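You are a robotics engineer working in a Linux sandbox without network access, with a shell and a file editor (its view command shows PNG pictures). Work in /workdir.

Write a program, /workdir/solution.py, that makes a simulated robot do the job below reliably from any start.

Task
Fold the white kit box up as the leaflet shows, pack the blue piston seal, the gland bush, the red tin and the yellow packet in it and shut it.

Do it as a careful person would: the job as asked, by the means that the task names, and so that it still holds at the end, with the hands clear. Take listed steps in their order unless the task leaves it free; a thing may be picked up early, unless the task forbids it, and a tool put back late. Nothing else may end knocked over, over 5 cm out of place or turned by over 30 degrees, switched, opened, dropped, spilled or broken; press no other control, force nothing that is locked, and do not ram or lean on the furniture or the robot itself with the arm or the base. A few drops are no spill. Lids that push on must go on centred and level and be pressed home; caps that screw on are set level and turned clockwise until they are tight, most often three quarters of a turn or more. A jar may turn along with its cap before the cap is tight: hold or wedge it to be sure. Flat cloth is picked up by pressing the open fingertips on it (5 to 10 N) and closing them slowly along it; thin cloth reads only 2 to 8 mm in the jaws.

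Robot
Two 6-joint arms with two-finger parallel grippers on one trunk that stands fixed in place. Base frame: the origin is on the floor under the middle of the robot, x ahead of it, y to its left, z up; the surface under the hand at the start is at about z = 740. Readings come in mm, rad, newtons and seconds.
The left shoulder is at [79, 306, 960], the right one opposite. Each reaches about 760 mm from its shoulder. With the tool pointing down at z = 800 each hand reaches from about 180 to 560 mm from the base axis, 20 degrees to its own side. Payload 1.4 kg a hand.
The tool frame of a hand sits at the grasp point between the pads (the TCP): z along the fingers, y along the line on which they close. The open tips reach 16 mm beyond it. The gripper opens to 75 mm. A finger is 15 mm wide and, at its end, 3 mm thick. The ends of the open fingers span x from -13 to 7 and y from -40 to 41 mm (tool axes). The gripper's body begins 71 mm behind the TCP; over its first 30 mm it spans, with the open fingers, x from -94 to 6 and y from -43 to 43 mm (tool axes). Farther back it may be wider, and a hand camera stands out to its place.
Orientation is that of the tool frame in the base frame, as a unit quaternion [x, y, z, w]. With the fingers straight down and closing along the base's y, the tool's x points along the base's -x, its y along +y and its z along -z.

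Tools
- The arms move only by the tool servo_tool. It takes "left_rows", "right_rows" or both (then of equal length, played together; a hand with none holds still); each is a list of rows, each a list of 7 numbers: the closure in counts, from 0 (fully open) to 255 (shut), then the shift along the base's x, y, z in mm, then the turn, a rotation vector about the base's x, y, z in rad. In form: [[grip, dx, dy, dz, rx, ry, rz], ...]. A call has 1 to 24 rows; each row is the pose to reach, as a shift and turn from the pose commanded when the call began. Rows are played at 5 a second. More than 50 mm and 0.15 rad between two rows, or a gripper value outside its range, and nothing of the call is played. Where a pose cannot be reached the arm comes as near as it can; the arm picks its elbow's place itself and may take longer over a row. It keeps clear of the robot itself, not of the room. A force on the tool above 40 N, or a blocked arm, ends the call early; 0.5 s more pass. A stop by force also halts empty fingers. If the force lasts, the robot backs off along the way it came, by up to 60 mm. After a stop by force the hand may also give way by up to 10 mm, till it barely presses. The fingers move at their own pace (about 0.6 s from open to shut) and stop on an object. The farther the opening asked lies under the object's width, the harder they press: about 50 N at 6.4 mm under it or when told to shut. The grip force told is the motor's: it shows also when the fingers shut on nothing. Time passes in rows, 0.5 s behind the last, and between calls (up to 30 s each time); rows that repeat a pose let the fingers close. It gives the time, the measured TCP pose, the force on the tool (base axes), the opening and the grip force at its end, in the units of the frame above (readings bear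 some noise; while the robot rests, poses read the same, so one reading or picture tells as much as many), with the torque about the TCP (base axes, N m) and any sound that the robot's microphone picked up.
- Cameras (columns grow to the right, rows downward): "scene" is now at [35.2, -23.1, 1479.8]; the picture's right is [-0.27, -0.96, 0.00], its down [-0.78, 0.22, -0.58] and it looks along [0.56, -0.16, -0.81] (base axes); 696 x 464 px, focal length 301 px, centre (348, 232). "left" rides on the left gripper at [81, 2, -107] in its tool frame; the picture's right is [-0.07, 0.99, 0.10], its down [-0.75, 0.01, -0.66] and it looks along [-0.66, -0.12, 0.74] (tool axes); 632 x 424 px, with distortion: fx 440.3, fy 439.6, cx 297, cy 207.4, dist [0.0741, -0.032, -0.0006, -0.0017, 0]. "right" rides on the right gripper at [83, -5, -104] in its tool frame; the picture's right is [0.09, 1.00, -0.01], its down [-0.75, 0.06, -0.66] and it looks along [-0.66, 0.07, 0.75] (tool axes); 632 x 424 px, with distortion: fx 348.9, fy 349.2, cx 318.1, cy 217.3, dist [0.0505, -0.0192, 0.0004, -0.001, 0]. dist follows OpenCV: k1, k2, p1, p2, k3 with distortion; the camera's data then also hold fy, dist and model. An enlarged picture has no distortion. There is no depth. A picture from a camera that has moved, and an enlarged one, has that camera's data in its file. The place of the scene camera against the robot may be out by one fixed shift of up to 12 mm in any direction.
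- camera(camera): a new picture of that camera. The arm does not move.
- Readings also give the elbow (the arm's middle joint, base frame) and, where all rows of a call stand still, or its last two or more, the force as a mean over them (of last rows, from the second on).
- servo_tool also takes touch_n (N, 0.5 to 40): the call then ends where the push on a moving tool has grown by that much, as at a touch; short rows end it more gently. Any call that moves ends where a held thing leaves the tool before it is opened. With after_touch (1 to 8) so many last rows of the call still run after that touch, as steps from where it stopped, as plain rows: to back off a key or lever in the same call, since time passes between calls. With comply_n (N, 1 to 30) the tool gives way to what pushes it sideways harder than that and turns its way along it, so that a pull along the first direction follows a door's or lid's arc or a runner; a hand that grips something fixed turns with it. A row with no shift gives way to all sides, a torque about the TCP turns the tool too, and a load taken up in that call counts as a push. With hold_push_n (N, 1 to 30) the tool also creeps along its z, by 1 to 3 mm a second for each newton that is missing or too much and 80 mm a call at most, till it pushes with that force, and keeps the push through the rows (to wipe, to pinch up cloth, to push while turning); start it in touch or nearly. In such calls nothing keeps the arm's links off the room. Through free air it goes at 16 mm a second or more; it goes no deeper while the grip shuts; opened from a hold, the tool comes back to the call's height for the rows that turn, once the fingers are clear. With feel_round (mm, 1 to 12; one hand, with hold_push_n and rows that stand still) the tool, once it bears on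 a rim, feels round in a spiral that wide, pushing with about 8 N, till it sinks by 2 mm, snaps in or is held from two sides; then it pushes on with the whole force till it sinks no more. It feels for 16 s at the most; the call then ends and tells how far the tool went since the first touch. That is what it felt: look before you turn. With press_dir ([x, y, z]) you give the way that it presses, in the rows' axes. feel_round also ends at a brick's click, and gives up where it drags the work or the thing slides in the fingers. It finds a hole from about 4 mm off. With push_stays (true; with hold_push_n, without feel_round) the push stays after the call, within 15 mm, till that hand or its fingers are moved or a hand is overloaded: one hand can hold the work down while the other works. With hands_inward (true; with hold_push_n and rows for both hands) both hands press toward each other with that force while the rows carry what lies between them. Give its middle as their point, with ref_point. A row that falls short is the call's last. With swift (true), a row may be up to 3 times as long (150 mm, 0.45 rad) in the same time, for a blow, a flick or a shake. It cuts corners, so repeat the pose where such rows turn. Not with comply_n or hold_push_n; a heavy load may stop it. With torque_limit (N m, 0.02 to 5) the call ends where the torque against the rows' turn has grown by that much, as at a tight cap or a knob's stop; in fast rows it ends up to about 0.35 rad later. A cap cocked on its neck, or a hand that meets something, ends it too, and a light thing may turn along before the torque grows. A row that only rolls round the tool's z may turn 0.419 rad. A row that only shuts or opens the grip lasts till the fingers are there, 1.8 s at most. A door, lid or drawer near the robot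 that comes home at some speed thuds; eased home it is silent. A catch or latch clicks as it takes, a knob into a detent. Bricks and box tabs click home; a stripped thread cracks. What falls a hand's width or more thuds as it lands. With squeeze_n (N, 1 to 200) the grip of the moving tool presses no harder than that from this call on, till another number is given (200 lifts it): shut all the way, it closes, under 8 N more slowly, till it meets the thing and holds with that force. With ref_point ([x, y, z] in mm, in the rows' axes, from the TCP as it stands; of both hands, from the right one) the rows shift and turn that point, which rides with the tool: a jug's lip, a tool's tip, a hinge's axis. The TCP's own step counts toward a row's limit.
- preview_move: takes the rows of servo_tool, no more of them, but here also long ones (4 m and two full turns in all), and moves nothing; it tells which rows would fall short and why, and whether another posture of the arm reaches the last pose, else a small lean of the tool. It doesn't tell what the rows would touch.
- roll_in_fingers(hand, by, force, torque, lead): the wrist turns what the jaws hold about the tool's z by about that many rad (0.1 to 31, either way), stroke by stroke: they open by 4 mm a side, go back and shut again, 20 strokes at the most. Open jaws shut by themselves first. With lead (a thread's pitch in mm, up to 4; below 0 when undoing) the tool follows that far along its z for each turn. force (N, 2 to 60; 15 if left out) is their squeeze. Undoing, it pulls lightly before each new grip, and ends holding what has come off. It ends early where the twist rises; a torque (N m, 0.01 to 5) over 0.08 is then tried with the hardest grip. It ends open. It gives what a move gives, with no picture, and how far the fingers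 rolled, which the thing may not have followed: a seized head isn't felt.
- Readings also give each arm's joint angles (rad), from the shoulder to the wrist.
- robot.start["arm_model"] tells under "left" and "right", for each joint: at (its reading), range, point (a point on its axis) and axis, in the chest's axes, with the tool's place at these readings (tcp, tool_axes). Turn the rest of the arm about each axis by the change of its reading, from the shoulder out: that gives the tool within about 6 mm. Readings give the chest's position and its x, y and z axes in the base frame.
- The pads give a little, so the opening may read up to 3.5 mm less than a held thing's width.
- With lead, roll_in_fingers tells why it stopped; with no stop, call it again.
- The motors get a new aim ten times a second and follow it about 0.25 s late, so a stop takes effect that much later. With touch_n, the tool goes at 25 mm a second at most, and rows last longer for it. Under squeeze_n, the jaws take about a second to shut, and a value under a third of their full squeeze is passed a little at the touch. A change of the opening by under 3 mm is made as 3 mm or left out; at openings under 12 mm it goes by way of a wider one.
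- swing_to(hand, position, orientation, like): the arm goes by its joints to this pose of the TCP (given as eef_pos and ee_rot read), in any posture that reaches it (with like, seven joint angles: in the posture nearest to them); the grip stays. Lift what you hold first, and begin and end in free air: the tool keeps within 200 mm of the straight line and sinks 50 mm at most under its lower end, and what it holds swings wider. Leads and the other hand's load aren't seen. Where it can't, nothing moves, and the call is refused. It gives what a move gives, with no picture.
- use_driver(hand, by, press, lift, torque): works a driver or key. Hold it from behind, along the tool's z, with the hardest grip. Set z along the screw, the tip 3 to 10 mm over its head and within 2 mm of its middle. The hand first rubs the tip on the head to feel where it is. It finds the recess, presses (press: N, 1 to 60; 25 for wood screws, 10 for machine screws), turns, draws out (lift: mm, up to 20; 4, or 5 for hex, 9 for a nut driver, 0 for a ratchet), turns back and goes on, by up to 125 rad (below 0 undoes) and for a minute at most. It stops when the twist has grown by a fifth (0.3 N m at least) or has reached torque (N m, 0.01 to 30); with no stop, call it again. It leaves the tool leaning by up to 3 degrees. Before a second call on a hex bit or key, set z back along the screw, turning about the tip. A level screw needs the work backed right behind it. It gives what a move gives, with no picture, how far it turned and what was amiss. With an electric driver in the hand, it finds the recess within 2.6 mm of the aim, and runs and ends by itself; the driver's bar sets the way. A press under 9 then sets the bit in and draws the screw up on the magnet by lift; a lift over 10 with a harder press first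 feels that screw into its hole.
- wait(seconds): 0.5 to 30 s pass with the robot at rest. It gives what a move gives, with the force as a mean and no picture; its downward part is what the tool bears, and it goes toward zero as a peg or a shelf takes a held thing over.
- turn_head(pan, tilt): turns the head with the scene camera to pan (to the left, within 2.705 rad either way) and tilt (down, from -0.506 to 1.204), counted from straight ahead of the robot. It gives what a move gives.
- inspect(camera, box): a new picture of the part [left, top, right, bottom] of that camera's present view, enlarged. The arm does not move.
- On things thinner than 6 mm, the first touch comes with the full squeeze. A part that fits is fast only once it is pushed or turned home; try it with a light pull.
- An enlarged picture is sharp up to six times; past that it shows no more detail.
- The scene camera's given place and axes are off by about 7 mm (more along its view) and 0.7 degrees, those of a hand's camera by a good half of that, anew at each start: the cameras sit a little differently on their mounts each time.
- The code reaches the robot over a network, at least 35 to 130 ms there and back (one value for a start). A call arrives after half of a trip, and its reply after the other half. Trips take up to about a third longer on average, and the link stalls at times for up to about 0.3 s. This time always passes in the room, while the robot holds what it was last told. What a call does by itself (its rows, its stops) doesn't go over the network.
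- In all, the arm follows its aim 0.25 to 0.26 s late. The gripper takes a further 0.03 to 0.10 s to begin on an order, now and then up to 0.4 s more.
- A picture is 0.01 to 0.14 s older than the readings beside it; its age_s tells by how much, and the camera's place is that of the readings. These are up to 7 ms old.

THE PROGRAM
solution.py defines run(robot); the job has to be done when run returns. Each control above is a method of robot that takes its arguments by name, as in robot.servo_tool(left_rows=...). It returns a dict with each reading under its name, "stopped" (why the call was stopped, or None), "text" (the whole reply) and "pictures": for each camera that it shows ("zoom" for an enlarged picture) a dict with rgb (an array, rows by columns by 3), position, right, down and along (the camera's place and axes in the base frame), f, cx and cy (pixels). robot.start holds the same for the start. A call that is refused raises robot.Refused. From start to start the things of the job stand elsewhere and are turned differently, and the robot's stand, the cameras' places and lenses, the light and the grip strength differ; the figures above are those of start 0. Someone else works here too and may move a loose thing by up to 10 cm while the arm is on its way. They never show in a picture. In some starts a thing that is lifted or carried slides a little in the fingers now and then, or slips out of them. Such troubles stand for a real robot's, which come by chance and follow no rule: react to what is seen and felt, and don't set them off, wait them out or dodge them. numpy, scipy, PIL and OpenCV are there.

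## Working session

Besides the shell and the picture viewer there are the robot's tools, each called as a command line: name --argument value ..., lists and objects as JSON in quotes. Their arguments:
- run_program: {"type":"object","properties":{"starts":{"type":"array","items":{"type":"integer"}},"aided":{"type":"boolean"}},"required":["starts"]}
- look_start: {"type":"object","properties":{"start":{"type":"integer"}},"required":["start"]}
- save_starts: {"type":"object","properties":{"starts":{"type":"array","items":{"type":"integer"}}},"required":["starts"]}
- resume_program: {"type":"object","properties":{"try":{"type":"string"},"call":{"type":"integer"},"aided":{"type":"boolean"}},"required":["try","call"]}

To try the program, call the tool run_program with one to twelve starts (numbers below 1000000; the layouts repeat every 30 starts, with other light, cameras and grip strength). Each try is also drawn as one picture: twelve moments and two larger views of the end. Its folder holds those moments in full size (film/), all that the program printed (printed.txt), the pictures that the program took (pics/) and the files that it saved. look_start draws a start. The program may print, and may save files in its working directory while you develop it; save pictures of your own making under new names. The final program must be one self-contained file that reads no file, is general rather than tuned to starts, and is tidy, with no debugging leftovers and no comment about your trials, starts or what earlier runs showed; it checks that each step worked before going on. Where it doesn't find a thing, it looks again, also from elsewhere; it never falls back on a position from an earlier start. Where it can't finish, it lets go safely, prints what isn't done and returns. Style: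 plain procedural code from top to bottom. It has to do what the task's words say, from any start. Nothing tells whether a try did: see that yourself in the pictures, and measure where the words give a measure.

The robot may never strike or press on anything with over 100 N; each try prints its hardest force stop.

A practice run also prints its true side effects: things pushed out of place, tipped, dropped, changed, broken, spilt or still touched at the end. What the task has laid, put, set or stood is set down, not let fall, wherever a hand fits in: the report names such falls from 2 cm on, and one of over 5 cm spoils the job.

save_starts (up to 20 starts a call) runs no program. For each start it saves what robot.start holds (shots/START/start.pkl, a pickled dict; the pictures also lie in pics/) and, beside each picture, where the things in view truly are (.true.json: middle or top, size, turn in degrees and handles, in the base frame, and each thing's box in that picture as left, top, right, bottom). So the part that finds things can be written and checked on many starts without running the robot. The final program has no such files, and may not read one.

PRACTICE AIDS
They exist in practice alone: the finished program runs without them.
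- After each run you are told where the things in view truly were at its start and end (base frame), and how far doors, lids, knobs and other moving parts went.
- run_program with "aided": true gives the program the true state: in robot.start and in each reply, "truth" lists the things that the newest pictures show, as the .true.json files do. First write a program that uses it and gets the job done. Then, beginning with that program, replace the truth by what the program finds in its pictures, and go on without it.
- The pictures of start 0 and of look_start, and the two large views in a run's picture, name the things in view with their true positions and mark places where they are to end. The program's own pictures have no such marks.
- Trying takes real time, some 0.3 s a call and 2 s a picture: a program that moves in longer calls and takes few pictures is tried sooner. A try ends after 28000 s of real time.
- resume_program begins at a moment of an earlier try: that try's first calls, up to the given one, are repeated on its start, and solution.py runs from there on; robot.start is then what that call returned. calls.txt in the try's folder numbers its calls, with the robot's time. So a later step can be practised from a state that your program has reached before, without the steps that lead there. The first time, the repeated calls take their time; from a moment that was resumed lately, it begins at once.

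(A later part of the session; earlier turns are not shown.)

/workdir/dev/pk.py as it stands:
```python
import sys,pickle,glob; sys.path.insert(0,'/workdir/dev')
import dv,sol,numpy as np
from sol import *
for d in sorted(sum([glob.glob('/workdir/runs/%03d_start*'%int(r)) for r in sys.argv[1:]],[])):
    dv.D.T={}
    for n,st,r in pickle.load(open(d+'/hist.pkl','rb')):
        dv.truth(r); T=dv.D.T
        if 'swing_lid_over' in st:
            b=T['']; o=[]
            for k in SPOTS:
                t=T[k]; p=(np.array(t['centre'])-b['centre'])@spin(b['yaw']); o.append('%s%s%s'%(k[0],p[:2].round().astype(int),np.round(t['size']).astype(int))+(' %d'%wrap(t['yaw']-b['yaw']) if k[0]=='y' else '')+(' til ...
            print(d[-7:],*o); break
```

run_program --starts '[52,53,54,56,57,58,59,69,78,63,73,74]' --aided true

```text
start 52: the program ran to its end; ended at 726 s after 812 calls; force stops 0; side effects: none; picture: runs/092_start52/film.png
truly, at the start (base frame, mm): white kit box middle [340.0, -20.0, 736.0], turned -100.0 degrees; blue piston seal middle [418.0, -414.0, 742.0], turned -35.0 degrees; white kit box inside top [342.0, -20.0, 737.0], turned -100.0 degrees; gland bush middle [289.0, 243.0, 744.0], turned 32.0 degrees; red tin middle [433.0, -277.0, 743.0], turned -138.0 degrees; yellow packet middle [449.0, 254.0, 744.0], turned 166.0 degrees; white kit box left side middle [359.0, 88.0, 736.0], turned to 0.0 degrees (shut 90.0, open 0.0); white kit box left front ear middle [261.0, 105.0, 736.0], turned to -0.0 degrees (shut 90.0, open 0.0); white kit box right side middle [321.0, -127.0, 736.0], turned to 0.0 degrees (shut 90.0, open 0.0); white kit box right back ear middle [416.0, -144.0, 736.0], turned to 0.0 degrees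 (shut 90.0, open 0.0); white kit box front wall middle [245.0, -3.0, 736.0], turned to -0.0 degrees (shut 90.0, open 0.0); white kit box left back ear middle [454.0, 71.0, 736.0], turned to 0.0 degrees (shut 90.0, open 0.0); white kit box wall top middle [219.0, 2.0, 736.0], turned to -0.0 degrees (shut 90.0, open 0.0); white kit box right front ear middle [223.0, -110.0, 736.0], turned to -0.0 degrees (shut 90.0, open 0.0); white kit box inner wall middle [194.0, 6.0, 736.0], turned to -0.0 degrees (shut 90.0, open 0.0); white kit box back wall middle [435.0, -36.0, 736.0], turned to -0.0 degrees (shut 90.0, open 0.0)
truly, at the end (base frame, mm): white kit box middle [341.0, -44.0, 736.0], turned -87.0 degrees; white kit box inside top [343.0, -43.0, 737.0], turned -87.0 degrees
truly, parts that move: white kit box left side turns from 90 (shut) to 0 (open) degrees: 0 at the start, 0 to 161 on the way, 89.5 at the end; white kit box left front ear turns from 90 (shut) to 0 (open) degrees: -0 at the start, -78.4 to 172 on the way, 89.6 at the end; white kit box right side turns from 90 (shut) to 0 (open) degrees: 0 at the start, 0 to 161 on the way, 89.5 at the end; white kit box right back ear turns from 90 (shut) to 0 (open) degrees: 0 at the start, -78.4 to 172 on the way, 89.5 at the end; white kit box front wall turns from 90 (shut) to 0 (open) degrees: -0 at the start, -0 to 90.5 on the way, 89.4 at the end; white kit box left back ear turns from 90 (shut) to 0 (open) degrees: 0 at the start, -78.3 to 172 on the way, 89.5 at the end; white kit box wall top turns from 90 (shut) to 0 (open) degrees: -0 at the start, -0 to 97.6 on the way, 86.4 at the end; white kit box right front ear turns from 90 (shut) to 0 (open) degrees: -0 at the start, -78.5 to 172 on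 the way, 89.6 at the end

start 53: the program ran to its end; ended at 802 s after 905 calls; force stops 0; side effects: none; picture: runs/092_start53/film.png
truly, at the start (base frame, mm): white kit box middle [424.0, 54.0, 739.0], turned -146.0 degrees; blue piston seal middle [240.0, 243.0, 746.0], turned 177.0 degrees; white kit box inside top [425.0, 53.0, 740.0], turned -146.0 degrees; gland bush middle [301.0, -307.0, 746.0], turned 90.0 degrees; red tin middle [413.0, 280.0, 746.0], turned 40.0 degrees; yellow packet middle [341.0, -161.0, 747.0], turned -153.0 degrees; white kit box right back ear middle [387.0, -86.0, 739.0], turned to 0.0 degrees (shut 90.0, open 0.0); white kit box right side middle [333.0, -7.0, 739.0], turned to 0.0 degrees (shut 90.0, open 0.0); white kit box inner wall middle [341.0, 177.0, 739.0], turned to 0.0 degrees (shut 90.0, open 0.0); white kit box wall top middle [356.0, 156.0, 739.0], turned to -0.0 degrees (shut 90.0, open 0.0); white kit box right lid wing middle [448.0, -160.0, 739.0], turned to 0.0 degrees (shut 90.0, open 0.0); white kit box front wall middle [370.0, 135.0, 739.0], turned to -0.0 degrees (shut 90.0, open 0.0); white kit box right front ear middle [278.0, 76.0, 739.0], turned to -0.0 degrees (shut 90.0, open 0.0); white kit box back wall middle [478.0, -26.0, 739.0], turned to -0.0 degrees (shut 90.0, open 0.0); white kit box left front ear middle [459.0, 197.0, 739.0], turned to -0.0 degrees (shut 90.0, open 0.0); white kit box lid middle [529.0, -102.0, 739.0], turned to 0.0 degrees (shut 90.0, open 0.0)
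truly, at the end (base frame, mm): white kit box middle [344.0, -2.0, 739.0], turned -91.0 degrees; white kit box inside top [346.0, -2.0, 740.0], turned -91.0 degrees
truly, parts that move: white kit box right back ear turns from 90 (shut) to 0 (open) degrees: 0 at the start, -78.9 to 172 on the way, 89.6 at the end; white kit box right side turns from 90 (shut) to 0 (open) degrees: 0 at the start, 0 to 161.5 on the way, 89.9 at the end; white kit box inner wall turns from 90 (shut) to 0 (open) degrees: 0 at the start, -8.7 to 102.5 on the way, 95.3 at the end; white kit box wall top turns from 90 (shut) to 0 (open) degrees: -0 at the start, -0 to 97.9 on the way, 83.7 at the end; white kit box right lid wing turns from 90 (shut) to 0 (open) degrees: 0 at the start, 0 to 172 on the way, 93.5 at the end; white kit box front wall turns from 90 (shut) to 0 (open) degrees: -0 at the start, -0 to 90.6 on the way, 89.4 at the end; white kit box right front ear turns from 90 (shut) to 0 (open) degrees: -0 at the start, -78.9 to 172 on the way, 89.6 at the end; white kit box back wall turns from 90 (shut) to 0 (open) degrees: -0 at the start, -0.8 to 90.5 on the way, 90.5 at the end

start 54: the program ran to its end; ended at 946 s after 993 calls; force stops 0; side effects: none; picture: runs/092_start54/film.png
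truly, at the start (base frame, mm): white kit box middle [436.0, 140.0, 737.0], turned -72.0 degrees; blue piston seal middle [426.0, 407.0, 745.0], turned -107.0 degrees; white kit box inside top [438.0, 141.0, 739.0], turned -72.0 degrees; gland bush middle [540.0, -82.0, 745.0], turned 10.0 degrees; red tin middle [683.0, -3.0, 745.0], turned 155.0 degrees; yellow packet middle [521.0, 332.0, 745.0], turned 76.0 degrees; white kit box left front ear middle [309.0, 214.0, 737.0], turned to -0.0 degrees (shut 90.0, open 0.0); white kit box left side middle [403.0, 244.0, 737.0], turned to 0.0 degrees (shut 90.0, open 0.0); white kit box front wall middle [344.0, 111.0, 737.0], turned to -0.0 degrees (shut 90.0, open 0.0); white kit box wall top middle [319.0, 103.0, 737.0], turned to -0.0 degrees (shut 90.0, open 0.0); white kit box inner wall middle [295.0, 95.0, 737.0], turned to 0.0 degrees (shut 90.0, open 0.0); white kit box left back ear middle [495.0, 273.0, 737.0], turned to 0.0 degrees (shut 90.0, open 0.0); white kit box back wall middle [529.0, 170.0, 737.0], turned to -0.0 degrees (shut 90.0, open 0.0); white kit box right front ear middle [375.0, 6.0, 737.0], turned to -0.0 degrees (shut 90.0, open 0.0); white kit box right side middle [469.0, 36.0, 737.0], turned to 0.0 degrees (shut 90.0, open 0.0); white kit box left lid wing middle [589.0, 292.0, 737.0], turned to 0.0 degrees (shut 90.0, open 0.0)
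truly, at the end (base frame, mm): white kit box middle [344.0, 13.0, 737.0], turned -89.0 degrees; white kit box inside top [346.0, 13.0, 739.0], turned -89.0 degrees
truly, parts that move: white kit box left front ear turns from 90 (shut) to 0 (open) degrees: -0 at the start, -78.9 to 172 on the way, 89.6 at the end; white kit box left side turns from 90 (shut) to 0 (open) degrees: 0 at the start, 0 to 161.2 on the way, 90.3 at the end; white kit box front wall turns from 90 (shut) to 0 (open) degrees: -0 at the start, -0 to 90.6 on the way, 89.4 at the end; white kit box wall top turns from 90 (shut) to 0 (open) degrees: -0 at the start, -0.5 to 97.8 on the way, 85.6 at the end; white kit box inner wall turns from 90 (shut) to 0 (open) degrees: 0 at the start, -3.1 to 109.2 on the way, 93.5 at the end; white kit box left back ear turns from 90 (shut) to 0 (open) degrees: 0 at the start, -78.9 to 172 on the way, 89.4 at the end; white kit box back wall turns from 90 (shut) to 0 (open) degrees: -0 at the start, -0.8 to 90.5 on the way, 87.5 at the end; white kit box right front ear turns from 90 (shut) to 0 (open) degrees: -0 at the start, -78.5 to 172 on the way, 89.6 at the end

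start 56: the program ran to its end; ended at 818 s after 951 calls; force stops 1, the hardest at 40 N; side effects: none; picture: runs/092_start56/film.png
truly, at the start (base frame, mm): white kit box middle [349.0, -24.0, 734.0], turned -77.0 degrees; blue piston seal middle [304.0, 270.0, 741.0], turned 47.0 degrees; white kit box inside top [351.0, -23.0, 736.0], turned -77.0 degrees; gland bush middle [452.0, -175.0, 741.0], turned -73.0 degrees; red tin middle [375.0, 156.0, 742.0], turned -94.0 degrees; yellow packet middle [368.0, -263.0, 743.0], turned -96.0 degrees; white kit box left back ear middle [418.0, 104.0, 734.0], turned to 0.0 degrees (shut 90.0, open 0.0); white kit box left side middle [325.0, 83.0, 734.0], turned to 0.0 degrees (shut 90.0, open 0.0); white kit box left lid wing middle [513.0, 116.0, 734.0], turned to 0.0 degrees (shut 90.0, open 0.0); white kit box right front ear middle [277.0, -152.0, 734.0], turned to -0.0 degrees (shut 90.0, open 0.0); white kit box left front ear middle [228.0, 60.0, 734.0], turned to -0.0 degrees (shut 90.0, open 0.0); white kit box back wall middle [443.0, -2.0, 734.0], turned to -0.0 degrees (shut 90.0, open 0.0); white kit box right side middle [374.0, -130.0, 734.0], turned to 0.0 degrees (shut 90.0, open 0.0); white kit box front wall middle [255.0, -45.0, 734.0], turned to -0.0 degrees (shut 90.0, open 0.0); white kit box wall top middle [230.0, -51.0, 734.0], turned to -0.0 degrees (shut 90.0, open 0.0); white kit box inner wall middle [205.0, -57.0, 734.0], turned to -0.0 degrees (shut 90.0, open 0.0)
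truly, at the end (base frame, mm): white kit box middle [323.0, -27.0, 734.0], turned -87.0 degrees; white kit box inside top [324.0, -26.0, 736.0], turned -87.0 degrees
truly, parts that move: white kit box left back ear turns from 90 (shut) to 0 (open) degrees: 0 at the start, -78.8 to 172 on the way, 89.4 at the end; white kit box left side turns from 90 (shut) to 0 (open) degrees: 0 at the start, 0 to 161 on the way, 91.3 at the end; white kit box left lid wing turns from 90 (shut) to 0 (open) degrees: 0 at the start, -0.4 to 172 on the way, 93 at the end; white kit box right front ear turns from 90 (shut) to 0 (open) degrees: -0 at the start, -78.4 to 172 on the way, 89.6 at the end; white kit box left front ear turns from 90 (shut) to 0 (open) degrees: -0 at the start, -78.9 to 172 on the way, 89.6 at the end; white kit box back wall turns from 90 (shut) to 0 (open) degrees: -0 at the start, -1 to 90.5 on the way, 87.3 at the end; white kit box right side turns from 90 (shut) to 0 (open) degrees: 0 at the start, 0 to 160.9 on the way, 90.8 at the end; white kit box front wall turns from 90 (shut) to 0 (open) degrees: -0 at the start, -0 to 90.6 on the way, 89.4 at the end

start 57: the program ran to its end; ended at 898 s after 926 calls; force stops 0; side effects: none; picture: runs/092_start57/film.png
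truly, at the start (base frame, mm): white kit box middle [329.0, 198.0, 748.0], turned -95.0 degrees; blue piston seal middle [412.0, 395.0, 755.0], turned -137.0 degrees; white kit box inside top [331.0, 198.0, 749.0], turned -95.0 degrees; gland bush middle [337.0, 446.0, 756.0], turned -55.0 degrees; red tin middle [546.0, 29.0, 755.0], turned -121.0 degrees; yellow packet middle [238.0, -103.0, 756.0], turned 101.0 degrees; white kit box left front ear middle [240.0, 316.0, 748.0], turned to -0.0 degrees (shut 90.0, open 0.0); white kit box right side middle [319.0, 89.0, 748.0], turned to 0.0 degrees (shut 90.0, open 0.0); white kit box right front ear middle [220.0, 99.0, 748.0], turned to -0.0 degrees (shut 90.0, open 0.0); white kit box left side middle [339.0, 307.0, 748.0], turned to 0.0 degrees (shut 90.0, open 0.0); white kit box front wall middle [233.0, 207.0, 748.0], turned to -0.0 degrees (shut 90.0, open 0.0); white kit box wall top middle [207.0, 209.0, 748.0], turned to -0.0 degrees (shut 90.0, open 0.0); white kit box inner wall middle [181.0, 211.0, 748.0], turned to 0.0 degrees (shut 90.0, open 0.0); white kit box right back ear middle [415.0, 81.0, 748.0], turned to 0.0 degrees (shut 90.0, open 0.0); white kit box left back ear middle [434.0, 298.0, 748.0], turned to 0.0 degrees (shut 90.0, open 0.0); white kit box back wall middle [425.0, 190.0, 748.0], turned to -0.0 degrees (shut 90.0, open 0.0)
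truly, at the end (base frame, mm): white kit box middle [348.0, 1.0, 748.0], turned -90.0 degrees; white kit box inside top [350.0, 1.0, 749.0], turned -90.0 degrees; leaflet middle [542.0, 662.0, 879.0], turned -71.0 degrees
truly, parts that move: white kit box left front ear turns from 90 (shut) to 0 (open) degrees: -0 at the start, -78.7 to 172 on the way, 89.6 at the end; white kit box right side turns from 90 (shut) to 0 (open) degrees: 0 at the start, 0 to 160.8 on the way, 90 at the end; white kit box right front ear turns from 90 (shut) to 0 (open) degrees: -0 at the start, -78.1 to 172 on the way, 89.6 at the end; white kit box left side turns from 90 (shut) to 0 (open) degrees: 0 at the start, 0 to 161 on the way, 90.8 at the end; white kit box front wall turns from 90 (shut) to 0 (open) degrees: -0 at the start, -0.1 to 90.6 on the way, 89.4 at the end; white kit box wall top turns from 90 (shut) to 0 (open) degrees: -0 at the start, -0 to 97.6 on the way, 85.5 at the end; white kit box inner wall turns from 90 (shut) to 0 (open) degrees: 0 at the start, -8.6 to 109 on the way, 93.6 at the end; white kit box right back ear turns from 90 (shut) to 0 (open) degrees: 0 at the start, -78.1 to 172 on the way, 89.4 at the end

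start 58: the program ran to its end; ended at 864 s after 924 calls; force stops 0; side effects: none; picture: runs/092_start58/film.png
truly, at the start (base frame, mm): white kit box middle [477.0, -7.0, 744.0], turned -119.0 degrees; blue piston seal middle [497.0, -257.0, 750.0], turned -60.0 degrees; white kit box inside top [479.0, -7.0, 745.0], turned -119.0 degrees; gland bush middle [319.0, 165.0, 751.0], turned 27.0 degrees; red tin middle [390.0, -206.0, 750.0], turned -152.0 degrees; yellow packet middle [473.0, 305.0, 751.0], turned -69.0 degrees; white kit box inner wall middle [348.0, 66.0, 744.0], turned to 0.0 degrees (shut 90.0, open 0.0); white kit box wall top middle [370.0, 53.0, 744.0], turned to -0.0 degrees (shut 90.0, open 0.0); white kit box front wall middle [393.0, 41.0, 744.0], turned to -0.0 degrees (shut 90.0, open 0.0); white kit box right front ear middle [337.0, -53.0, 744.0], turned to -0.0 degrees (shut 90.0, open 0.0); white kit box left front ear middle [444.0, 137.0, 744.0], turned to -0.0 degrees (shut 90.0, open 0.0); white kit box right side middle [424.0, -102.0, 744.0], turned to 0.0 degrees (shut 90.0, open 0.0); white kit box left side middle [530.0, 89.0, 744.0], turned to 0.0 degrees (shut 90.0, open 0.0); white kit box back wall middle [562.0, -54.0, 744.0], turned to -0.0 degrees (shut 90.0, open 0.0); white kit box right back ear middle [508.0, -149.0, 744.0], turned to 0.0 degrees (shut 90.0, open 0.0); white kit box left back ear middle [614.0, 41.0, 744.0], turned to 0.0 degrees (shut 90.0, open 0.0)
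truly, at the end (base frame, mm): white kit box middle [335.0, 29.0, 744.0], turned -91.0 degrees; white kit box inside top [337.0, 29.0, 745.0], turned -91.0 degrees
truly, parts that move: white kit box inner wall turns from 90 (shut) to 0 (open) degrees: 0 at the start, -6.7 to 109.3 on the way, 92.9 at the end; white kit box wall top turns from 90 (shut) to 0 (open) degrees: -0 at the start, -0 to 98.4 on the way, 86.1 at the end; white kit box front wall turns from 90 (shut) to 0 (open) degrees: -0 at the start, -0 to 90.6 on the way, 89.4 at the end; white kit box right front ear turns from 90 (shut) to 0 (open) degrees: -0 at the start, -78.3 to 172 on the way, 89.6 at the end; white kit box left front ear turns from 90 (shut) to 0 (open) degrees: -0 at the start, -78.9 to 172 on the way, 89.6 at the end; white kit box right side turns from 90 (shut) to 0 (open) degrees: 0 at the start, 0 to 160.9 on the way, 90.3 at the end; white kit box left side turns from 90 (shut) to 0 (open) degrees: 0 at the start, 0 to 161.2 on the way, 91.6 at the end; white kit box back wall turns from 90 (shut) to 0 (open) degrees: -0 at the start, -1 to 90.5 on the way, 89.2 at the end

start 59: the program ran to its end; ended at 828 s after 883 calls; force stops 1, the hardest at 40 N; side effects: none; picture: runs/092_start59/film.png
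truly, at the start (base frame, mm): white kit box middle [344.0, 98.0, 737.0], turned -95.0 degrees; blue piston seal middle [433.0, -125.0, 744.0], turned 14.0 degrees; white kit box inside top [345.0, 98.0, 738.0], turned -95.0 degrees; gland bush middle [354.0, 290.0, 744.0], turned 128.0 degrees; red tin middle [433.0, 451.0, 744.0], turned -1.0 degrees; yellow packet middle [328.0, -226.0, 744.0], turned -88.0 degrees; white kit box left front ear middle [255.0, 215.0, 737.0], turned to -0.0 degrees (shut 90.0, open 0.0); white kit box right side middle [334.0, -11.0, 737.0], turned to 0.0 degrees (shut 90.0, open 0.0); white kit box left side middle [354.0, 206.0, 737.0], turned to 0.0 degrees (shut 90.0, open 0.0); white kit box right back ear middle [429.0, -19.0, 737.0], turned to 0.0 degrees (shut 90.0, open 0.0); white kit box right front ear middle [235.0, -2.0, 737.0], turned to -0.0 degrees (shut 90.0, open 0.0); white kit box front wall middle [247.0, 107.0, 737.0], turned to -0.0 degrees (shut 90.0, open 0.0); white kit box wall top middle [222.0, 109.0, 737.0], turned to -0.0 degrees (shut 90.0, open 0.0); white kit box left back ear middle [449.0, 197.0, 737.0], turned to 0.0 degrees (shut 90.0, open 0.0); white kit box inner wall middle [196.0, 111.0, 737.0], turned to 0.0 degrees (shut 90.0, open 0.0); white kit box back wall middle [440.0, 89.0, 737.0], turned to -0.0 degrees (shut 90.0, open 0.0)
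truly, at the end (base frame, mm): white kit box middle [337.0, -15.0, 737.0], turned -87.0 degrees; white kit box inside top [339.0, -15.0, 738.0], turned -87.0 degrees
truly, parts that move: white kit box left front ear turns from 90 (shut) to 0 (open) degrees: -0 at the start, -78.9 to 172 on the way, 89.6 at the end; white kit box right side turns from 90 (shut) to 0 (open) degrees: 0 at the start, 0 to 160.8 on the way, 89.9 at the end; white kit box left side turns from 90 (shut) to 0 (open) degrees: 0 at the start, 0 to 161.2 on the way, 90.3 at the end; white kit box right back ear turns from 90 (shut) to 0 (open) degrees: 0 at the start, -78.1 to 172 on the way, 89.4 at the end; white kit box right front ear turns from 90 (shut) to 0 (open) degrees: -0 at the start, -78.1 to 172 on the way, 89.6 at the end; white kit box front wall turns from 90 (shut) to 0 (open) degrees: -0 at the start, -0.1 to 90.6 on the way, 89.4 at the end; white kit box wall top turns from 90 (shut) to 0 (open) degrees: -0 at the start, -0 to 96.5 on the way, 87.5 at the end; white kit box left back ear turns from 90 (shut) to 0 (open) degrees: 0 at the start, -78.9 to 172 on the way, 89.4 at the end

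start 69: the program ran to its end; ended at 816 s after 894 calls; force stops 0; side effects: none; picture: runs/092_start69/film.png
truly, at the start (base frame, mm): white kit box middle [419.0, 44.0, 732.0], turned -111.0 degrees; blue piston seal middle [437.0, 294.0, 738.0], turned 130.0 degrees; white kit box inside top [421.0, 44.0, 733.0], turned -111.0 degrees; gland bush middle [467.0, 411.0, 739.0], turned -11.0 degrees; red tin middle [279.0, -161.0, 739.0], turned -141.0 degrees; yellow packet middle [423.0, -193.0, 740.0], turned -115.0 degrees; white kit box inner wall middle [281.0, 98.0, 732.0], turned to 0.0 degrees (shut 90.0, open 0.0); white kit box wall top middle [305.0, 89.0, 732.0], turned to -0.0 degrees (shut 90.0, open 0.0); white kit box left front ear middle [366.0, 182.0, 732.0], turned to -0.0 degrees (shut 90.0, open 0.0); white kit box front wall middle [329.0, 80.0, 732.0], turned to -0.0 degrees (shut 90.0, open 0.0); white kit box left side middle [459.0, 146.0, 732.0], turned to 0.0 degrees (shut 90.0, open 0.0); white kit box right front ear middle [287.0, -21.0, 732.0], turned to -0.0 degrees (shut 90.0, open 0.0); white kit box right side middle [379.0, -57.0, 732.0], turned to 0.0 degrees (shut 90.0, open 0.0); white kit box left back ear middle [548.0, 111.0, 732.0], turned to 0.0 degrees (shut 90.0, open 0.0); white kit box back wall middle [509.0, 9.0, 732.0], turned to -0.0 degrees (shut 90.0, open 0.0); white kit box right back ear middle [469.0, -92.0, 732.0], turned to 0.0 degrees (shut 90.0, open 0.0)
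truly, at the end (base frame, mm): white kit box middle [343.0, 2.0, 732.0], turned -89.0 degrees; white kit box inside top [344.0, 2.0, 733.0], turned -89.0 degrees
truly, parts that move: white kit box inner wall turns from 90 (shut) to 0 (open) degrees: 0 at the start, -5.8 to 109.3 on the way, 94.5 at the end; white kit box wall top turns from 90 (shut) to 0 (open) degrees: -0 at the start, -0 to 97.7 on the way, 84.6 at the end; white kit box left front ear turns from 90 (shut) to 0 (open) degrees: -0 at the start, -77.8 to 172 on the way, 89.6 at the end; white kit box front wall turns from 90 (shut) to 0 (open) degrees: -0 at the start, -0.1 to 90.6 on the way, 89.4 at the end; white kit box left side turns from 90 (shut) to 0 (open) degrees: 0 at the start, 0 to 160.7 on the way, 90.1 at the end; white kit box right front ear turns from 90 (shut) to 0 (open) degrees: -0 at the start, -78.9 to 172 on the way, 89.6 at the end; white kit box right side turns from 90 (shut) to 0 (open) degrees: 0 at the start, 0 to 161.3 on the way, 90.1 at the end; white kit box left back ear turns from 90 (shut) to 0 (open) degrees: 0 at the start, -77.7 to 172 on the way, 89.4 at the end

start 78: the program ran to its end; ended at 760 s after 828 calls; force stops 0; side effects: none; picture: runs/092_start78/film.png
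truly, at the start (base frame, mm): white kit box middle [430.0, -151.0, 745.0], turned -111.0 degrees; blue piston seal middle [495.0, 230.0, 751.0], turned 166.0 degrees; white kit box inside top [432.0, -151.0, 746.0], turned -111.0 degrees; gland bush middle [384.0, -326.0, 752.0], turned -167.0 degrees; red tin middle [427.0, -393.0, 752.0], turned -58.0 degrees; yellow packet middle [304.0, 177.0, 752.0], turned 83.0 degrees; white kit box right side middle [391.0, -252.0, 745.0], turned to 0.0 degrees (shut 90.0, open 0.0); white kit box right front ear middle [298.0, -216.0, 745.0], turned to -0.0 degrees (shut 90.0, open 0.0); white kit box left front ear middle [377.0, -13.0, 745.0], turned to -0.0 degrees (shut 90.0, open 0.0); white kit box right back ear middle [480.0, -287.0, 745.0], turned to 0.0 degrees (shut 90.0, open 0.0); white kit box inner wall middle [292.0, -97.0, 745.0], turned to 0.0 degrees (shut 90.0, open 0.0); white kit box wall top middle [316.0, -106.0, 745.0], turned to -0.0 degrees (shut 90.0, open 0.0); white kit box front wall middle [340.0, -115.0, 745.0], turned to -0.0 degrees (shut 90.0, open 0.0); white kit box back wall middle [521.0, -186.0, 745.0], turned to -0.0 degrees (shut 90.0, open 0.0); white kit box left side middle [470.0, -49.0, 745.0], turned to 0.0 degrees (shut 90.0, open 0.0); white kit box right lid wing middle [573.0, -312.0, 745.0], turned to 0.0 degrees (shut 90.0, open 0.0)
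truly, at the end (base frame, mm): white kit box middle [315.0, -74.0, 745.0], turned -82.0 degrees; white kit box inside top [317.0, -73.0, 746.0], turned -82.0 degrees; white kit box right side middle [328.0, -159.0, 767.0], turned to 90.2 degrees (shut 90.0, open 0.0); white kit box right lid wing middle [332.0, -153.0, 769.0], turned to 93.0 degrees (shut 90.0, open 0.0)
truly, parts that move: white kit box right side turns from 90 (shut) to 0 (open) degrees: 0 at the start, 0 to 161.4 on the way, 90.2 at the end; white kit box right front ear turns from 90 (shut) to 0 (open) degrees: -0 at the start, -78.9 to 172 on the way, 89.6 at the end; white kit box left front ear turns from 90 (shut) to 0 (open) degrees: -0 at the start, -78.4 to 172 on the way, 89.6 at the end; white kit box right back ear turns from 90 (shut) to 0 (open) degrees: 0 at the start, -78.9 to 172 on the way, 89.4 at the end; white kit box inner wall turns from 90 (shut) to 0 (open) degrees: 0 at the start, -7.8 to 109.3 on the way, 94.3 at the end; white kit box wall top turns from 90 (shut) to 0 (open) degrees: -0 at the start, -0 to 98.1 on the way, 84.8 at the end; white kit box front wall turns from 90 (shut) to 0 (open) degrees: -0 at the start, -0 to 90.6 on the way, 89.4 at the end; white kit box back wall turns from 90 (shut) to 0 (open) degrees: -0 at the start, -1.1 to 90.5 on the way, 87.8 at the end

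start 63: the program ran to its end; ended at 877 s after 1008 calls; force stops 0; side effects: none; picture: runs/092_start63/film.png
truly, at the start (base frame, mm): white kit box middle [428.0, -78.0, 732.0], turned -111.0 degrees; blue piston seal middle [380.0, -400.0, 739.0], turned 100.0 degrees; white kit box inside top [429.0, -78.0, 733.0], turned -111.0 degrees; gland bush middle [646.0, 59.0, 740.0], turned -36.0 degrees; red tin middle [365.0, -248.0, 739.0], turned 91.0 degrees; yellow packet middle [439.0, 130.0, 739.0], turned -179.0 degrees; white kit box inner wall middle [289.0, -24.0, 732.0], turned to -0.0 degrees (shut 90.0, open 0.0); white kit box right side middle [388.0, -179.0, 732.0], turned to 0.0 degrees (shut 90.0, open 0.0); white kit box wall top middle [313.0, -33.0, 732.0], turned to -0.0 degrees (shut 90.0, open 0.0); white kit box right front ear middle [296.0, -144.0, 732.0], turned to -0.0 degrees (shut 90.0, open 0.0); white kit box front wall middle [337.0, -43.0, 732.0], turned to -0.0 degrees (shut 90.0, open 0.0); white kit box left front ear middle [374.0, 60.0, 732.0], turned to -0.0 degrees (shut 90.0, open 0.0); white kit box right back ear middle [478.0, -214.0, 732.0], turned to 0.0 degrees (shut 90.0, open 0.0); white kit box back wall middle [518.0, -112.0, 732.0], turned to -0.0 degrees (shut 90.0, open 0.0); white kit box left side middle [467.0, 24.0, 732.0], turned to 0.0 degrees (shut 90.0, open 0.0); white kit box right lid wing middle [570.0, -239.0, 732.0], turned to 0.0 degrees (shut 90.0, open 0.0)
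truly, at the end (base frame, mm): white kit box middle [327.0, -62.0, 732.0], turned -93.0 degrees; yellow packet middle [294.0, -24.0, 742.0], turned 177.0 degrees; white kit box right side middle [323.0, -148.0, 755.0], turned to 90.4 degrees (shut 90.0, open 0.0); white kit box right lid wing middle [327.0, -142.0, 766.0], turned to 96.0 degrees (shut 90.0, open 0.0)
truly, parts that move: white kit box inner wall turns from 90 (shut) to 0 (open) degrees: -0 at the start, -0.5 to 109.7 on the way, 92.7 at the end; white kit box right side turns from 90 (shut) to 0 (open) degrees: 0 at the start, 0 to 161.1 on the way, 90.4 at the end; white kit box wall top turns from 90 (shut) to 0 (open) degrees: -0 at the start, -0.6 to 97.5 on the way, 86.4 at the end; white kit box right front ear turns from 90 (shut) to 0 (open) degrees: -0 at the start, -78.9 to 172 on the way, 89.6 at the end; white kit box front wall turns from 90 (shut) to 0 (open) degrees: -0 at the start, -0 to 90.6 on the way, 89.3 at the end; white kit box left front ear turns from 90 (shut) to 0 (open) degrees: -0 at the start, -78.9 to 172 on the way, 89.6 at the end; white kit box right back ear turns from 90 (shut) to 0 (open) degrees: 0 at the start, -78.9 to 172 on the way, 89.4 at the end; white kit box back wall turns from 90 (shut) to 0 (open) degrees: -0 at the start, -1.1 to 90.5 on the way, 87.2 at the end

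start 73: the program ran to its end; ended at 826 s after 852 calls; force stops 0; side effects: none; picture: runs/092_start73/film.png
truly, at the start (base frame, mm): white kit box middle [424.0, 150.0, 733.0], turned -95.0 degrees; blue piston seal middle [497.0, -66.0, 740.0], turned -130.0 degrees; white kit box inside top [425.0, 150.0, 734.0], turned -95.0 degrees; gland bush middle [626.0, -230.0, 741.0], turned 37.0 degrees; red tin middle [446.0, 320.0, 740.0], turned 114.0 degrees; yellow packet middle [374.0, 341.0, 740.0], turned 163.0 degrees; white kit box left front ear middle [334.0, 268.0, 733.0], turned to -0.0 degrees (shut 90.0, open 0.0); white kit box front wall middle [327.0, 159.0, 733.0], turned to -0.0 degrees (shut 90.0, open 0.0); white kit box wall top middle [301.0, 161.0, 733.0], turned to -0.0 degrees (shut 90.0, open 0.0); white kit box inner wall middle [276.0, 163.0, 733.0], turned to 0.0 degrees (shut 90.0, open 0.0); white kit box left side middle [433.0, 259.0, 733.0], turned to 0.0 degrees (shut 90.0, open 0.0); white kit box right front ear middle [315.0, 50.0, 733.0], turned to -0.0 degrees (shut 90.0, open 0.0); white kit box left back ear middle [529.0, 251.0, 733.0], turned to 0.0 degrees (shut 90.0, open 0.0); white kit box right side middle [414.0, 42.0, 733.0], turned to 0.0 degrees (shut 90.0, open 0.0); white kit box back wall middle [520.0, 142.0, 733.0], turned to -0.0 degrees (shut 90.0, open 0.0); white kit box right back ear middle [510.0, 34.0, 733.0], turned to 0.0 degrees (shut 90.0, open 0.0)
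truly, at the end (base frame, mm): white kit box middle [335.0, 4.0, 733.0], turned -89.0 degrees; white kit box inside top [336.0, 4.0, 734.0], turned -89.0 degrees
truly, parts that move: white kit box left front ear turns from 90 (shut) to 0 (open) degrees: -0 at the start, -77.9 to 172 on the way, 89.6 at the end; white kit box front wall turns from 90 (shut) to 0 (open) degrees: -0 at the start, -0.1 to 90.6 on the way, 89.4 at the end; white kit box wall top turns from 90 (shut) to 0 (open) degrees: -0 at the start, -0 to 98 on the way, 84.1 at the end; white kit box inner wall turns from 90 (shut) to 0 (open) degrees: 0 at the start, -6.7 to 109.4 on the way, 95 at the end; white kit box left side turns from 90 (shut) to 0 (open) degrees: 0 at the start, 0 to 160.8 on the way, 91.5 at the end; white kit box right front ear turns from 90 (shut) to 0 (open) degrees: -0 at the start, -78.9 to 172 on the way, 89.6 at the end; white kit box left back ear turns from 90 (shut) to 0 (open) degrees: 0 at the start, -77.9 to 172 on the way, 89.5 at the end; white kit box right side turns from 90 (shut) to 0 (open) degrees: 0 at the start, 0 to 161.1 on the way, 90 at the end

start 74: the program ran to its end; ended at 964 s after 975 calls; force stops 0; side effects: none; picture: runs/092_start74/film.png
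truly, at the start (base frame, mm): white kit box middle [331.0, 111.0, 741.0], turned -123.0 degrees; blue piston seal middle [339.0, -203.0, 749.0], turned 74.0 degrees; white kit box inside top [332.0, 110.0, 743.0], turned -123.0 degrees; gland bush middle [321.0, 300.0, 749.0], turned 29.0 degrees; red tin middle [272.0, -127.0, 749.0], turned 7.0 degrees; yellow packet middle [195.0, 356.0, 750.0], turned -120.0 degrees; white kit box right side middle [271.0, 19.0, 741.0], turned to 0.0 degrees (shut 90.0, open 0.0); white kit box right back ear middle [352.0, -33.0, 741.0], turned to 0.0 degrees (shut 90.0, open 0.0); white kit box left front ear middle [306.0, 256.0, 741.0], turned to -0.0 degrees (shut 90.0, open 0.0); white kit box left side middle [390.0, 203.0, 741.0], turned to 0.0 degrees (shut 90.0, open 0.0); white kit box right front ear middle [188.0, 73.0, 741.0], turned to -0.0 degrees (shut 90.0, open 0.0); white kit box back wall middle [412.0, 58.0, 742.0], turned to 0.0 degrees (shut 90.0, open 0.0); white kit box right lid wing middle [437.0, -76.0, 741.0], turned to 0.0 degrees (shut 90.0, open 0.0); white kit box left back ear middle [470.0, 150.0, 741.0], turned to 0.0 degrees (shut 90.0, open 0.0); white kit box front wall middle [249.0, 164.0, 741.0], turned to 0.0 degrees (shut 90.0, open 0.0); white kit box wall top middle [228.0, 178.0, 741.0], turned to 0.0 degrees (shut 90.0, open 0.0)
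truly, at the end (base frame, mm): white kit box middle [351.0, -104.0, 741.0], turned -90.0 degrees; blue piston seal middle [380.0, -142.0, 752.0], turned 55.0 degrees; white kit box inside top [352.0, -104.0, 743.0], turned -90.0 degrees; gland bush middle [391.0, -68.0, 752.0], turned -17.0 degrees; red tin middle [332.0, -139.0, 752.0], turned -108.0 degrees; yellow packet middle [195.0, 356.0, 750.0], turned -120.0 degrees; leaflet middle [595.0, 466.0, 873.0], turned -88.0 degrees; white kit box right side middle [350.0, -191.0, 764.0], turned to 90.0 degrees (shut 90.0, open 0.0)
truly, parts that move: white kit box right side turns from 90 (shut) to 0 (open) degrees: 0 at the start, 0 to 160.9 on the way, 90 at the end; white kit box right back ear turns from 90 (shut) to 0 (open) degrees: 0 at the start, -78.5 to 172 on the way, 89.9 at the end; white kit box left front ear turns from 90 (shut) to 0 (open) degrees: -0 at the start, -76.7 to 172 on the way, 89.6 at the end; white kit box left side turns from 90 (shut) to 0 (open) degrees: 0 at the start, 0 to 160.4 on the way, 91.4 at the end; white kit box right front ear turns from 90 (shut) to 0 (open) degrees: -0 at the start, -78.5 to 172 on the way, 89.6 at the end; white kit box back wall turns from 90 (shut) to 0 (open) degrees: 0 at the start, -1.1 to 86.7 on the way, 35 at the end; white kit box right lid wing turns from 90 (shut) to 0 (open) degrees: 0 at the start, 0 to 172 on the way, 94.1 at the end; white kit box left back ear turns from 90 (shut) to 0 (open) degrees: 0 at the start, -76.6 to 172 on the way, 89.5 at the end
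```

```bash
cd /workdir && python3 dev/lg.py 92
```

```text
== start52 place [430 -50 -99]; D; T; D; ^28; 125:L8; ^36; 143:L14; ^27; 204:R7; ^38; 222:R15; ^5; 333:F0 T30; 348:F42 T29; clickclick; 412 raise_lid t368 [355 -37 -89 0] B86 Lid10 RW4; 486:LW94; 525:RF83/90 RW94; g50; g39; g48; g43; 805 shut_lid t715 [341 -44 -87 0] I94 B89 Lid94 Fl84; 
  PRINT The box is folded, packed and shut.
 ; 812 end real989 t726 [341 -44 -87 0]
== start53 place [430 0 -96]; g42; g41; T; T; D; T; D; ^37; 225:L14; ^37; 284:R16; 318:R90 RF-40 RB-40; ^10; 399:F0 T16; ^4; 417:F1 T21; 432:F43 T22; clickclick; 544:LF90 B33; 570:LF82/90 LW93; 609:RW94; 624:LF83/90 B33/?; 
  SHORT 639 ['pick'] l row 3: the arm would meet the robot's body; short by 8.0 mm and 0.0 rad; no clear posture 
 ; g50; g39; g42; g41; 898 shut_lid t791 [344 -2 -91 0] B90 Lid92 Fl88; 
  PRINT The box is folded, packed and shut.
 ; 905 end real1027 t802 [344 -2 -91 0]
== start54 place [452 20 -93]; g42; g39; g42; T; D; D; T; D; ^23; 273:L9; ^38; 289:L15; ^30; 350:R10; ^96; 370:R57; ^5; 481:F1 T0; ^8; 511:F1 T15; ^0; 525:F7 T17; 543:F42 T19; 563 roll_front t524 [467 26 -93 0] F89 T96 I63; clickclick; 685:LW95; 728:RW96; g53; g39; g42; g42; 986 shut_lid t935 [344 13 -89 0] B88 Lid95 Fl84; 
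  PRINT The box is folded, packed and shut.
 ; 993 end real1233 t946 [344 13 -89 0]
== start56 place [430 0 -96]; g38; g42; D; T; D; ^27; 203:L7; ^102; 225:L57; ^22; 286:R9; ^113; 308:R59; ^8; 419:F0 T11; ^13; 435:F6 T16; 453:F40 T30/17 I0/9; clickclick; 593:LW93; 636:RW93; 
  STOP 669 stopped in row 5 (left hand): the force on the tool passed its limit at 40 N 
 ; carry_in:; g51; g38; g42; g40; 944 shut_lid t807 [323 -27 -87 0] B87 Lid95 Fl84; 
  PRINT The box is folded, packed and shut.
 ; 951 end real1065 t818 [323 -27 -87 0]
== start57 place [430 0 -96]; 
  16 unsteady 1 0.95
 ; g44; g48; D; ^29; 175:L8; ^38; 193:L16; ^22; 252:R9; ^59; 272:R56; ^6; 385:F1 T17; 400:F44 T18; clickclick; 464 raise_lid t441 [354 3 -89 0] B84 Lid9 RW3; 542:LW93; 581:RW94; g53; g38; g48; 
  PRINT carry_in: the red tin is not in the jaws
 ; g48; g44; 
  PRINT carry_in: the yellow packet is not in the jaws
 ; g44; 919 shut_lid t887 [348 1 -90 0] B89 Lid95 Fl84; 
  PRINT The box is folded, packed and shut.
 ; 926 end real1127 t898 [348 1 -90 0]
== start58 place [452 40 -99]; 
  19 unsteady -1 0.79
 ; g37; 
  PRINT advance_blank: the gland bush is not in the jaws
 ; g37; D; T; D; D; T; D; ^44; 247:L20; 283:L91 LF-40 LB-40; ^33; 310:R10; ^58; 330:R53; ^6; 443:F0 T24; 458:F42 T25 0.53; clickclick; 602:LW96; 641:RW96; g48; g37; g42; g42; 917 shut_lid t852 [335 29 -91 0] B89 Lid95 Fl84; 
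  PRINT The box is folded, packed and shut.
 ; 924 end real1139 t864 [335 29 -91 0]
== start59 place [430 0 -96]; 
  20 unsteady 1 0.95
 ; g45; D; ^20; 134:L8; ^43; 152:L19; ^45; 213:R24; ^6; 326:F1 T17; 341:F9 T39/29 I0/7; 353:F42 T28; clickclick; 401:F89 I98/91; 440:B36 LW61/53 RW58; 443:LW60/53; 499:LW94; 536:RW93; g46; g38; g45; 
  PRINT carry_in: the yellow packet is not in the jaws
 ; 
  STOP 759 stopped in row 5 (right hand): the force on the tool passed its limit at 40 N 
 ; carry_in:; g42; 876 shut_lid t817 [337 -15 -87 0] B90 Lid94 Fl86; 
  PRINT The box is folded, packed and shut.
 ; 883 end real1088 t828 [337 -15 -87 0]
== start63 place [440 -130 -96]; g46; g41; g40; D; T; D; ^12; 240:L4; ^50; 258:L51; ^21; 317:R5; ^44; 339:R19; ^6; 448:F1 T0; ^3; 464:F0 T0; ^5; 486:F1 T-1; ^5; 508:F1 T0; ^26; 528:F19 T14; 546:F40 T32/14 I0/8; clickclick; 684:LW93; 695:RF83/90 B33; 725:RW96; g53; g40; g45; g41; 
  SHORT 994 ['shut_lid'] l row 3: the arm would meet the other arm; short by 7.0 mm and 0.017 rad; another posture of
 ; 1001 shut_lid t866 [327 -62 -93 0] B87 Lid88 Fl90; 
  PRINT The box is folded, packed and shut.
 ; 1008 end real1157 t878 [327 -62 -93 0]
== start69 place [430 0 -96]; 
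  20 unsteady 1 0.89
 ; g38; g47; T; D; D; ^32; 209:L10; ^91; 229:L52; ^26; 290:R7; ^41; 308:R17; ^7; 423:F0 T28; 438:F11 T31; 450:F41 T29; clickclick; 592:LW96; 631:RW93; 646:B35/? LW96; g50; 677:LW89/96; g37; 719:LW88/96; g47; g38; 887 shut_lid t806 [343 2 -89 0] B89 Lid95 Fl84; 
  PRINT The box is folded, packed and shut.
 ; 894 end real1061 t816 [343 2 -89 0]
== start73 place [430 0 -96]; g50; D; ^22; 132:L8; ^53; 152:L47; ^29; 211:R10; ^83; 229:R52; 263:R91 RF-40 RB-40; ^7; 346:F0 T24; 364:F43 T24; clickclick; 506:LW94; 545:RW95; g50; g38; g38; g44; g43; 845 shut_lid t814 [335 4 -89 0] B90 Lid94 Fl85; 
  PRINT The box is folded, packed and shut.
 ; 852 end real1099 t826 [335 4 -89 0]
== start74 place [430 0 -96]; g38; g48; g46; D; T; D; T; D; ^29; 302:L9; ^63; 322:L49; ^31; 389:R10; ^57; 409:R50; ^5; 528:F0 T23; 546:F43 T24; clickclick; 686:LW95; 725:RW94; g48; g38; g46; 
  PRINT carry_in: the yellow packet is not where it was seen
 ; 
  PRINT Gave up because the yellow packet cannot be found. 
 ; 975 end real1188 t964 [351 -104 -90 0]
== start78 place [420 -110 -102]; g39; T; D; ^29; 144:L11; 172:L56 LF0 LB0; ^22; 231:R10; ^40; 249:R17; ^5; 360:F0 T30; 378:F43 T29; clickclick; 518:LW96; 555:RW93; g53; g39; g45; g38; 821 shut_lid t749 [315 -74 -82 0] B88 Lid95 Fl84; 
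  PRINT The box is folded, packed and shut.
 ; 828 end real1000 t760 [315 -74 -82 0]
```

```bash
cd /workdir
cat dev/parts/p7.py; python3 dev/pk.py 92
```

```text
# ---------------------------------------------------------------- packing and shutting

SPOTS = {"blue piston seal": (35, 36), "gland bush": (-35, 36), "red tin": (36, -24), "yellow packet": (-37, -23)}
TRAY = np.stack(np.meshgrid(np.arange(-76, 77, 1.5), np.arange(-58, 64, 1.5)), -1)


def see_packed():
    """Which points of TRAY are covered by something coloured."""
    rgb, shows = plan_view(take(0, np.vstack(outlines(S.x)[:3])), placed(S.x[:3], TRAY), 18)
    light = np.log(cv2.GaussianBlur(rgb, (0, 0), 1) + 12)
    warmth = light[..., 0] - light[..., 2]
    return binary_fill_holes(morph(shows & (abs(warmth - np.median(warmth)) > .4), cv2.MORPH_OPEN, 1))


def free_spot(name, taken):
    """The part's corner of the tray or, if something has come to lie there, the freest place near a corner."""
    spots = [np.add(spot, (x, y)) for spot in SPOTS.values() for x in (-6, 0, 6) for y in (-6, 0, 6)]
    return min(spots, key=lambda spot: (norm(TRAY[taken] - spot, axis=1) < 26).sum() + norm(spot - SPOTS[name]))


def carry_in(name, spot):
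    """Take a part from the table and set it down in the tray."""
    s, (x, y) = hand_for(name), spot
    lean = 15 * (y > 0)
    stand_back(-s)
    look_closely(s, name)
    if approach(s, name, S.parts[name], [lean], long_side(name), 100) is None:
        set_aside(name, work_room(S.x))
        look_closely(s, name)
    R = approach(s, name, S.parts[name], [lean], long_side(name))
    if R is None:
        raise Stuck(f"the {name} is out of reach")
    pick(s, name, R)
    go(s, *rise(s, 42), speed=20)
    travel(s, at(s * 185, -10, 48), upright(S.x[2] + 90, lean), speed=30)
    check_grip(s, name)
    look()
    put(s, name, at(x, y, 11), upright(S.x[2] + 90, lean), 70, along(0, 7 * (y < 0), 0))
    go(s, (at(s * 185, -10, 80), aim(s)[1]))


def at_corner(s, back, lid, y, lean, opening, push=(0, 0), shift=(0, 0)):
    """A waypoint with open jaws round the corner of lid and flap, one fingertip on the lid at y."""
    R = spin(S.x[2]) @ rot(rad([lean, 0, 0])) @ axes([-s * sn(36), 0, -cs(36)], [s, 0, 0])
    tip = apply(lid_frame(back, lid), [s * 20, y, 0]) + [0, *shift] - opening / 2 * np.array([0, cs(lean), sn(lean)])
    return at(*tip), R, opening, along(0, *push)


def swing_lid_over(s):
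    """Bring the lid over the tray while the other hand holds that down by a corner."""
    back, lid, R = angle("back"), angle("lid"), tool([s * sn(40), 0, -cs(40)], [s, -.45, 0])
    if back + lid > 130:
        go(s, *rise(s, 150), *[at_corner(s, back, lid, 236, 0, 65, shift=(0, z)) for z in (50, 0)], speed=20)
        return
    go(-s, *rise(-s, 120), (at(-s * 150, -70, 120), R, 0), *[(at(-s * 70, -70, z), R) for z in (90, 58, 47)],
       (at(-s * 70, -70, 47), R, 0, -14 * Z), speed=25)
    go(s, *rise(s, 190), at_corner(s, back, lid, 258, 15, 65, shift=(15, 60)),
       at_corner(s, back, lid, 258, 10, 65, shift=(15, -20)), speed=25)
    for step in [(55, 0, 258, 5, 65, (-.5, 0), (0, -20)), (75, 0, 258, 0, 65, (-.7, 0), (0, -20)),
                 (90, 3, 236, 0, 65, (-1, 0)), (90, 20, 236, 0, 65, (-1.5, -1.5)), (90, 40, 236, 0, 65, (-.5, -1.5)),
                 (90, 62, 236, 0, 65, (0, -1.3))]:
        if step[0] + step[1] > back + lid:
            go(s, at_corner(s, *step), speed=12)
    go(-s, aim(-s), (at(-s * 90, -70, 70), R), (at(-s * 170, -50, 110), R), speed=20, ramp=5)


def shut_lid(s):
    """Bend the flap under against the other hand, lower it behind the front wall and press the lid home."""
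    def against_stop(lid, y, lean, opening, push):
        """Gives how much nearer to each other the hands have come than they were aimed."""
        move({s: [at_corner(s, 90, lid, y, lean, opening, push)], -s: [(stop, R, 0, along(0, -push[0], 0))]}, speed=6)
        return (tip_now(s) - aim(s)[0] - tip_now(-s) + stop) @ along(0, 1, 0)

    swing_lid_over(s)
    stop, R = at(s * 18, 83, 37), tool([s * sn(42), -.08, -cs(42)], [-s, 0, 0])
    go(-s, *rise(-s, 110), (at(-s * 160, 115, 110), R, 0), (at(-s * 40, 115, 70), R), (at(s * 20, 110, 37), R), (stop, R),
       speed=25)
    for more in range(3):
        against_stop(62, 232, 0, 48, (0, -1.3))
        against_stop(64, 220, 1, 48, (3, -2))
        force = 7 + 1.5 * more
        for lid, lean in [(67, 3), (71, 6), (75, 10), (81, 16)]:
            nearer = against_stop(lid, 208, lean, 48, (force, -3))
            if nearer > 32:
                raise Stuck("the flap gives way")
            force += (10 + 3 * more - nearer) / 4
        if tip_now(s)[2] < aim(s)[0][2] + 7:
            break
    else:
        raise Stuck("the flap does not go in")
    against_stop(81, 212, 12, 48, (0, -2.5))
    against_stop(83, 212, 0, 65, (0, -4))
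    for force in (8, 16):
        move({s: [at_corner(s, 90, 90, 212, -3, 65, (0, -force))] * 2, -s: [(stop, R, 0, along(0, -force / 3, 0))]}, speed=6)
    go(-s, (at(s * 20, 110, 37), R), (at(-s * 160, 115, 150), R))
    go(s, *rise(s, 130))
start52 b[36 34][51 51 16] g[-39  35][47 47 18] r[ 34 -16][49 49 18] y[-39 -22][60 44 19] -90
start53 b[35 33][52 52 18] g[-33  35][48 48 17] r[ 34 -17][43 43 18] y[-34 -22][58 42 19] -89
start54 b[33 28][54 54 18] g[-33  38][47 47 19] r[ 38 -25][43 43 19] y[-35 -20][60 43 19] 90
start56 b[33 28][52 52 16] g[-31  35][46 46 17] r[ 36 -29][43 43 17] y[-35 -17][57 41 19] -90
start57 b[32 33][54 54 17] g[-35  42][47 47 19] r[ 35 -19][49 49 17] y[-35 -16][61 44 19] -90
start58 b[36 34][48 48 17] g[-38  38][45 45 18] r[ 33 -13][43 43 17] y[-39 -25][60 43 18] 89
start59 b[37 32][47 47 17] g[-36  40][46 46 18] r[ 33 -23][46 46 17] y[-37 -16][59 43 18] 90
start63 b[36 36][54 54 18] g[-32  32][49 49 19] r[ 33 -13][47 47 17] y[-37 -35][58 42 18] -90
start69 b[32 33][51 51 16] g[-36  37][45 45 18] r[ 37 -21][48 48 17] y[-36 -15][54 39 19] -89
start73 b[38 33][50 50 18] g[-34  34][47 47 18] r[ 34 -20][45 45 18] y[-36 -16][61 44 17] -90 tilt4
start78 b[35 39][53 53 16] g[-34  40][48 48 18] r[ 35 -17][46 46 18] y[-40 -23][55 39 18] -91
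```

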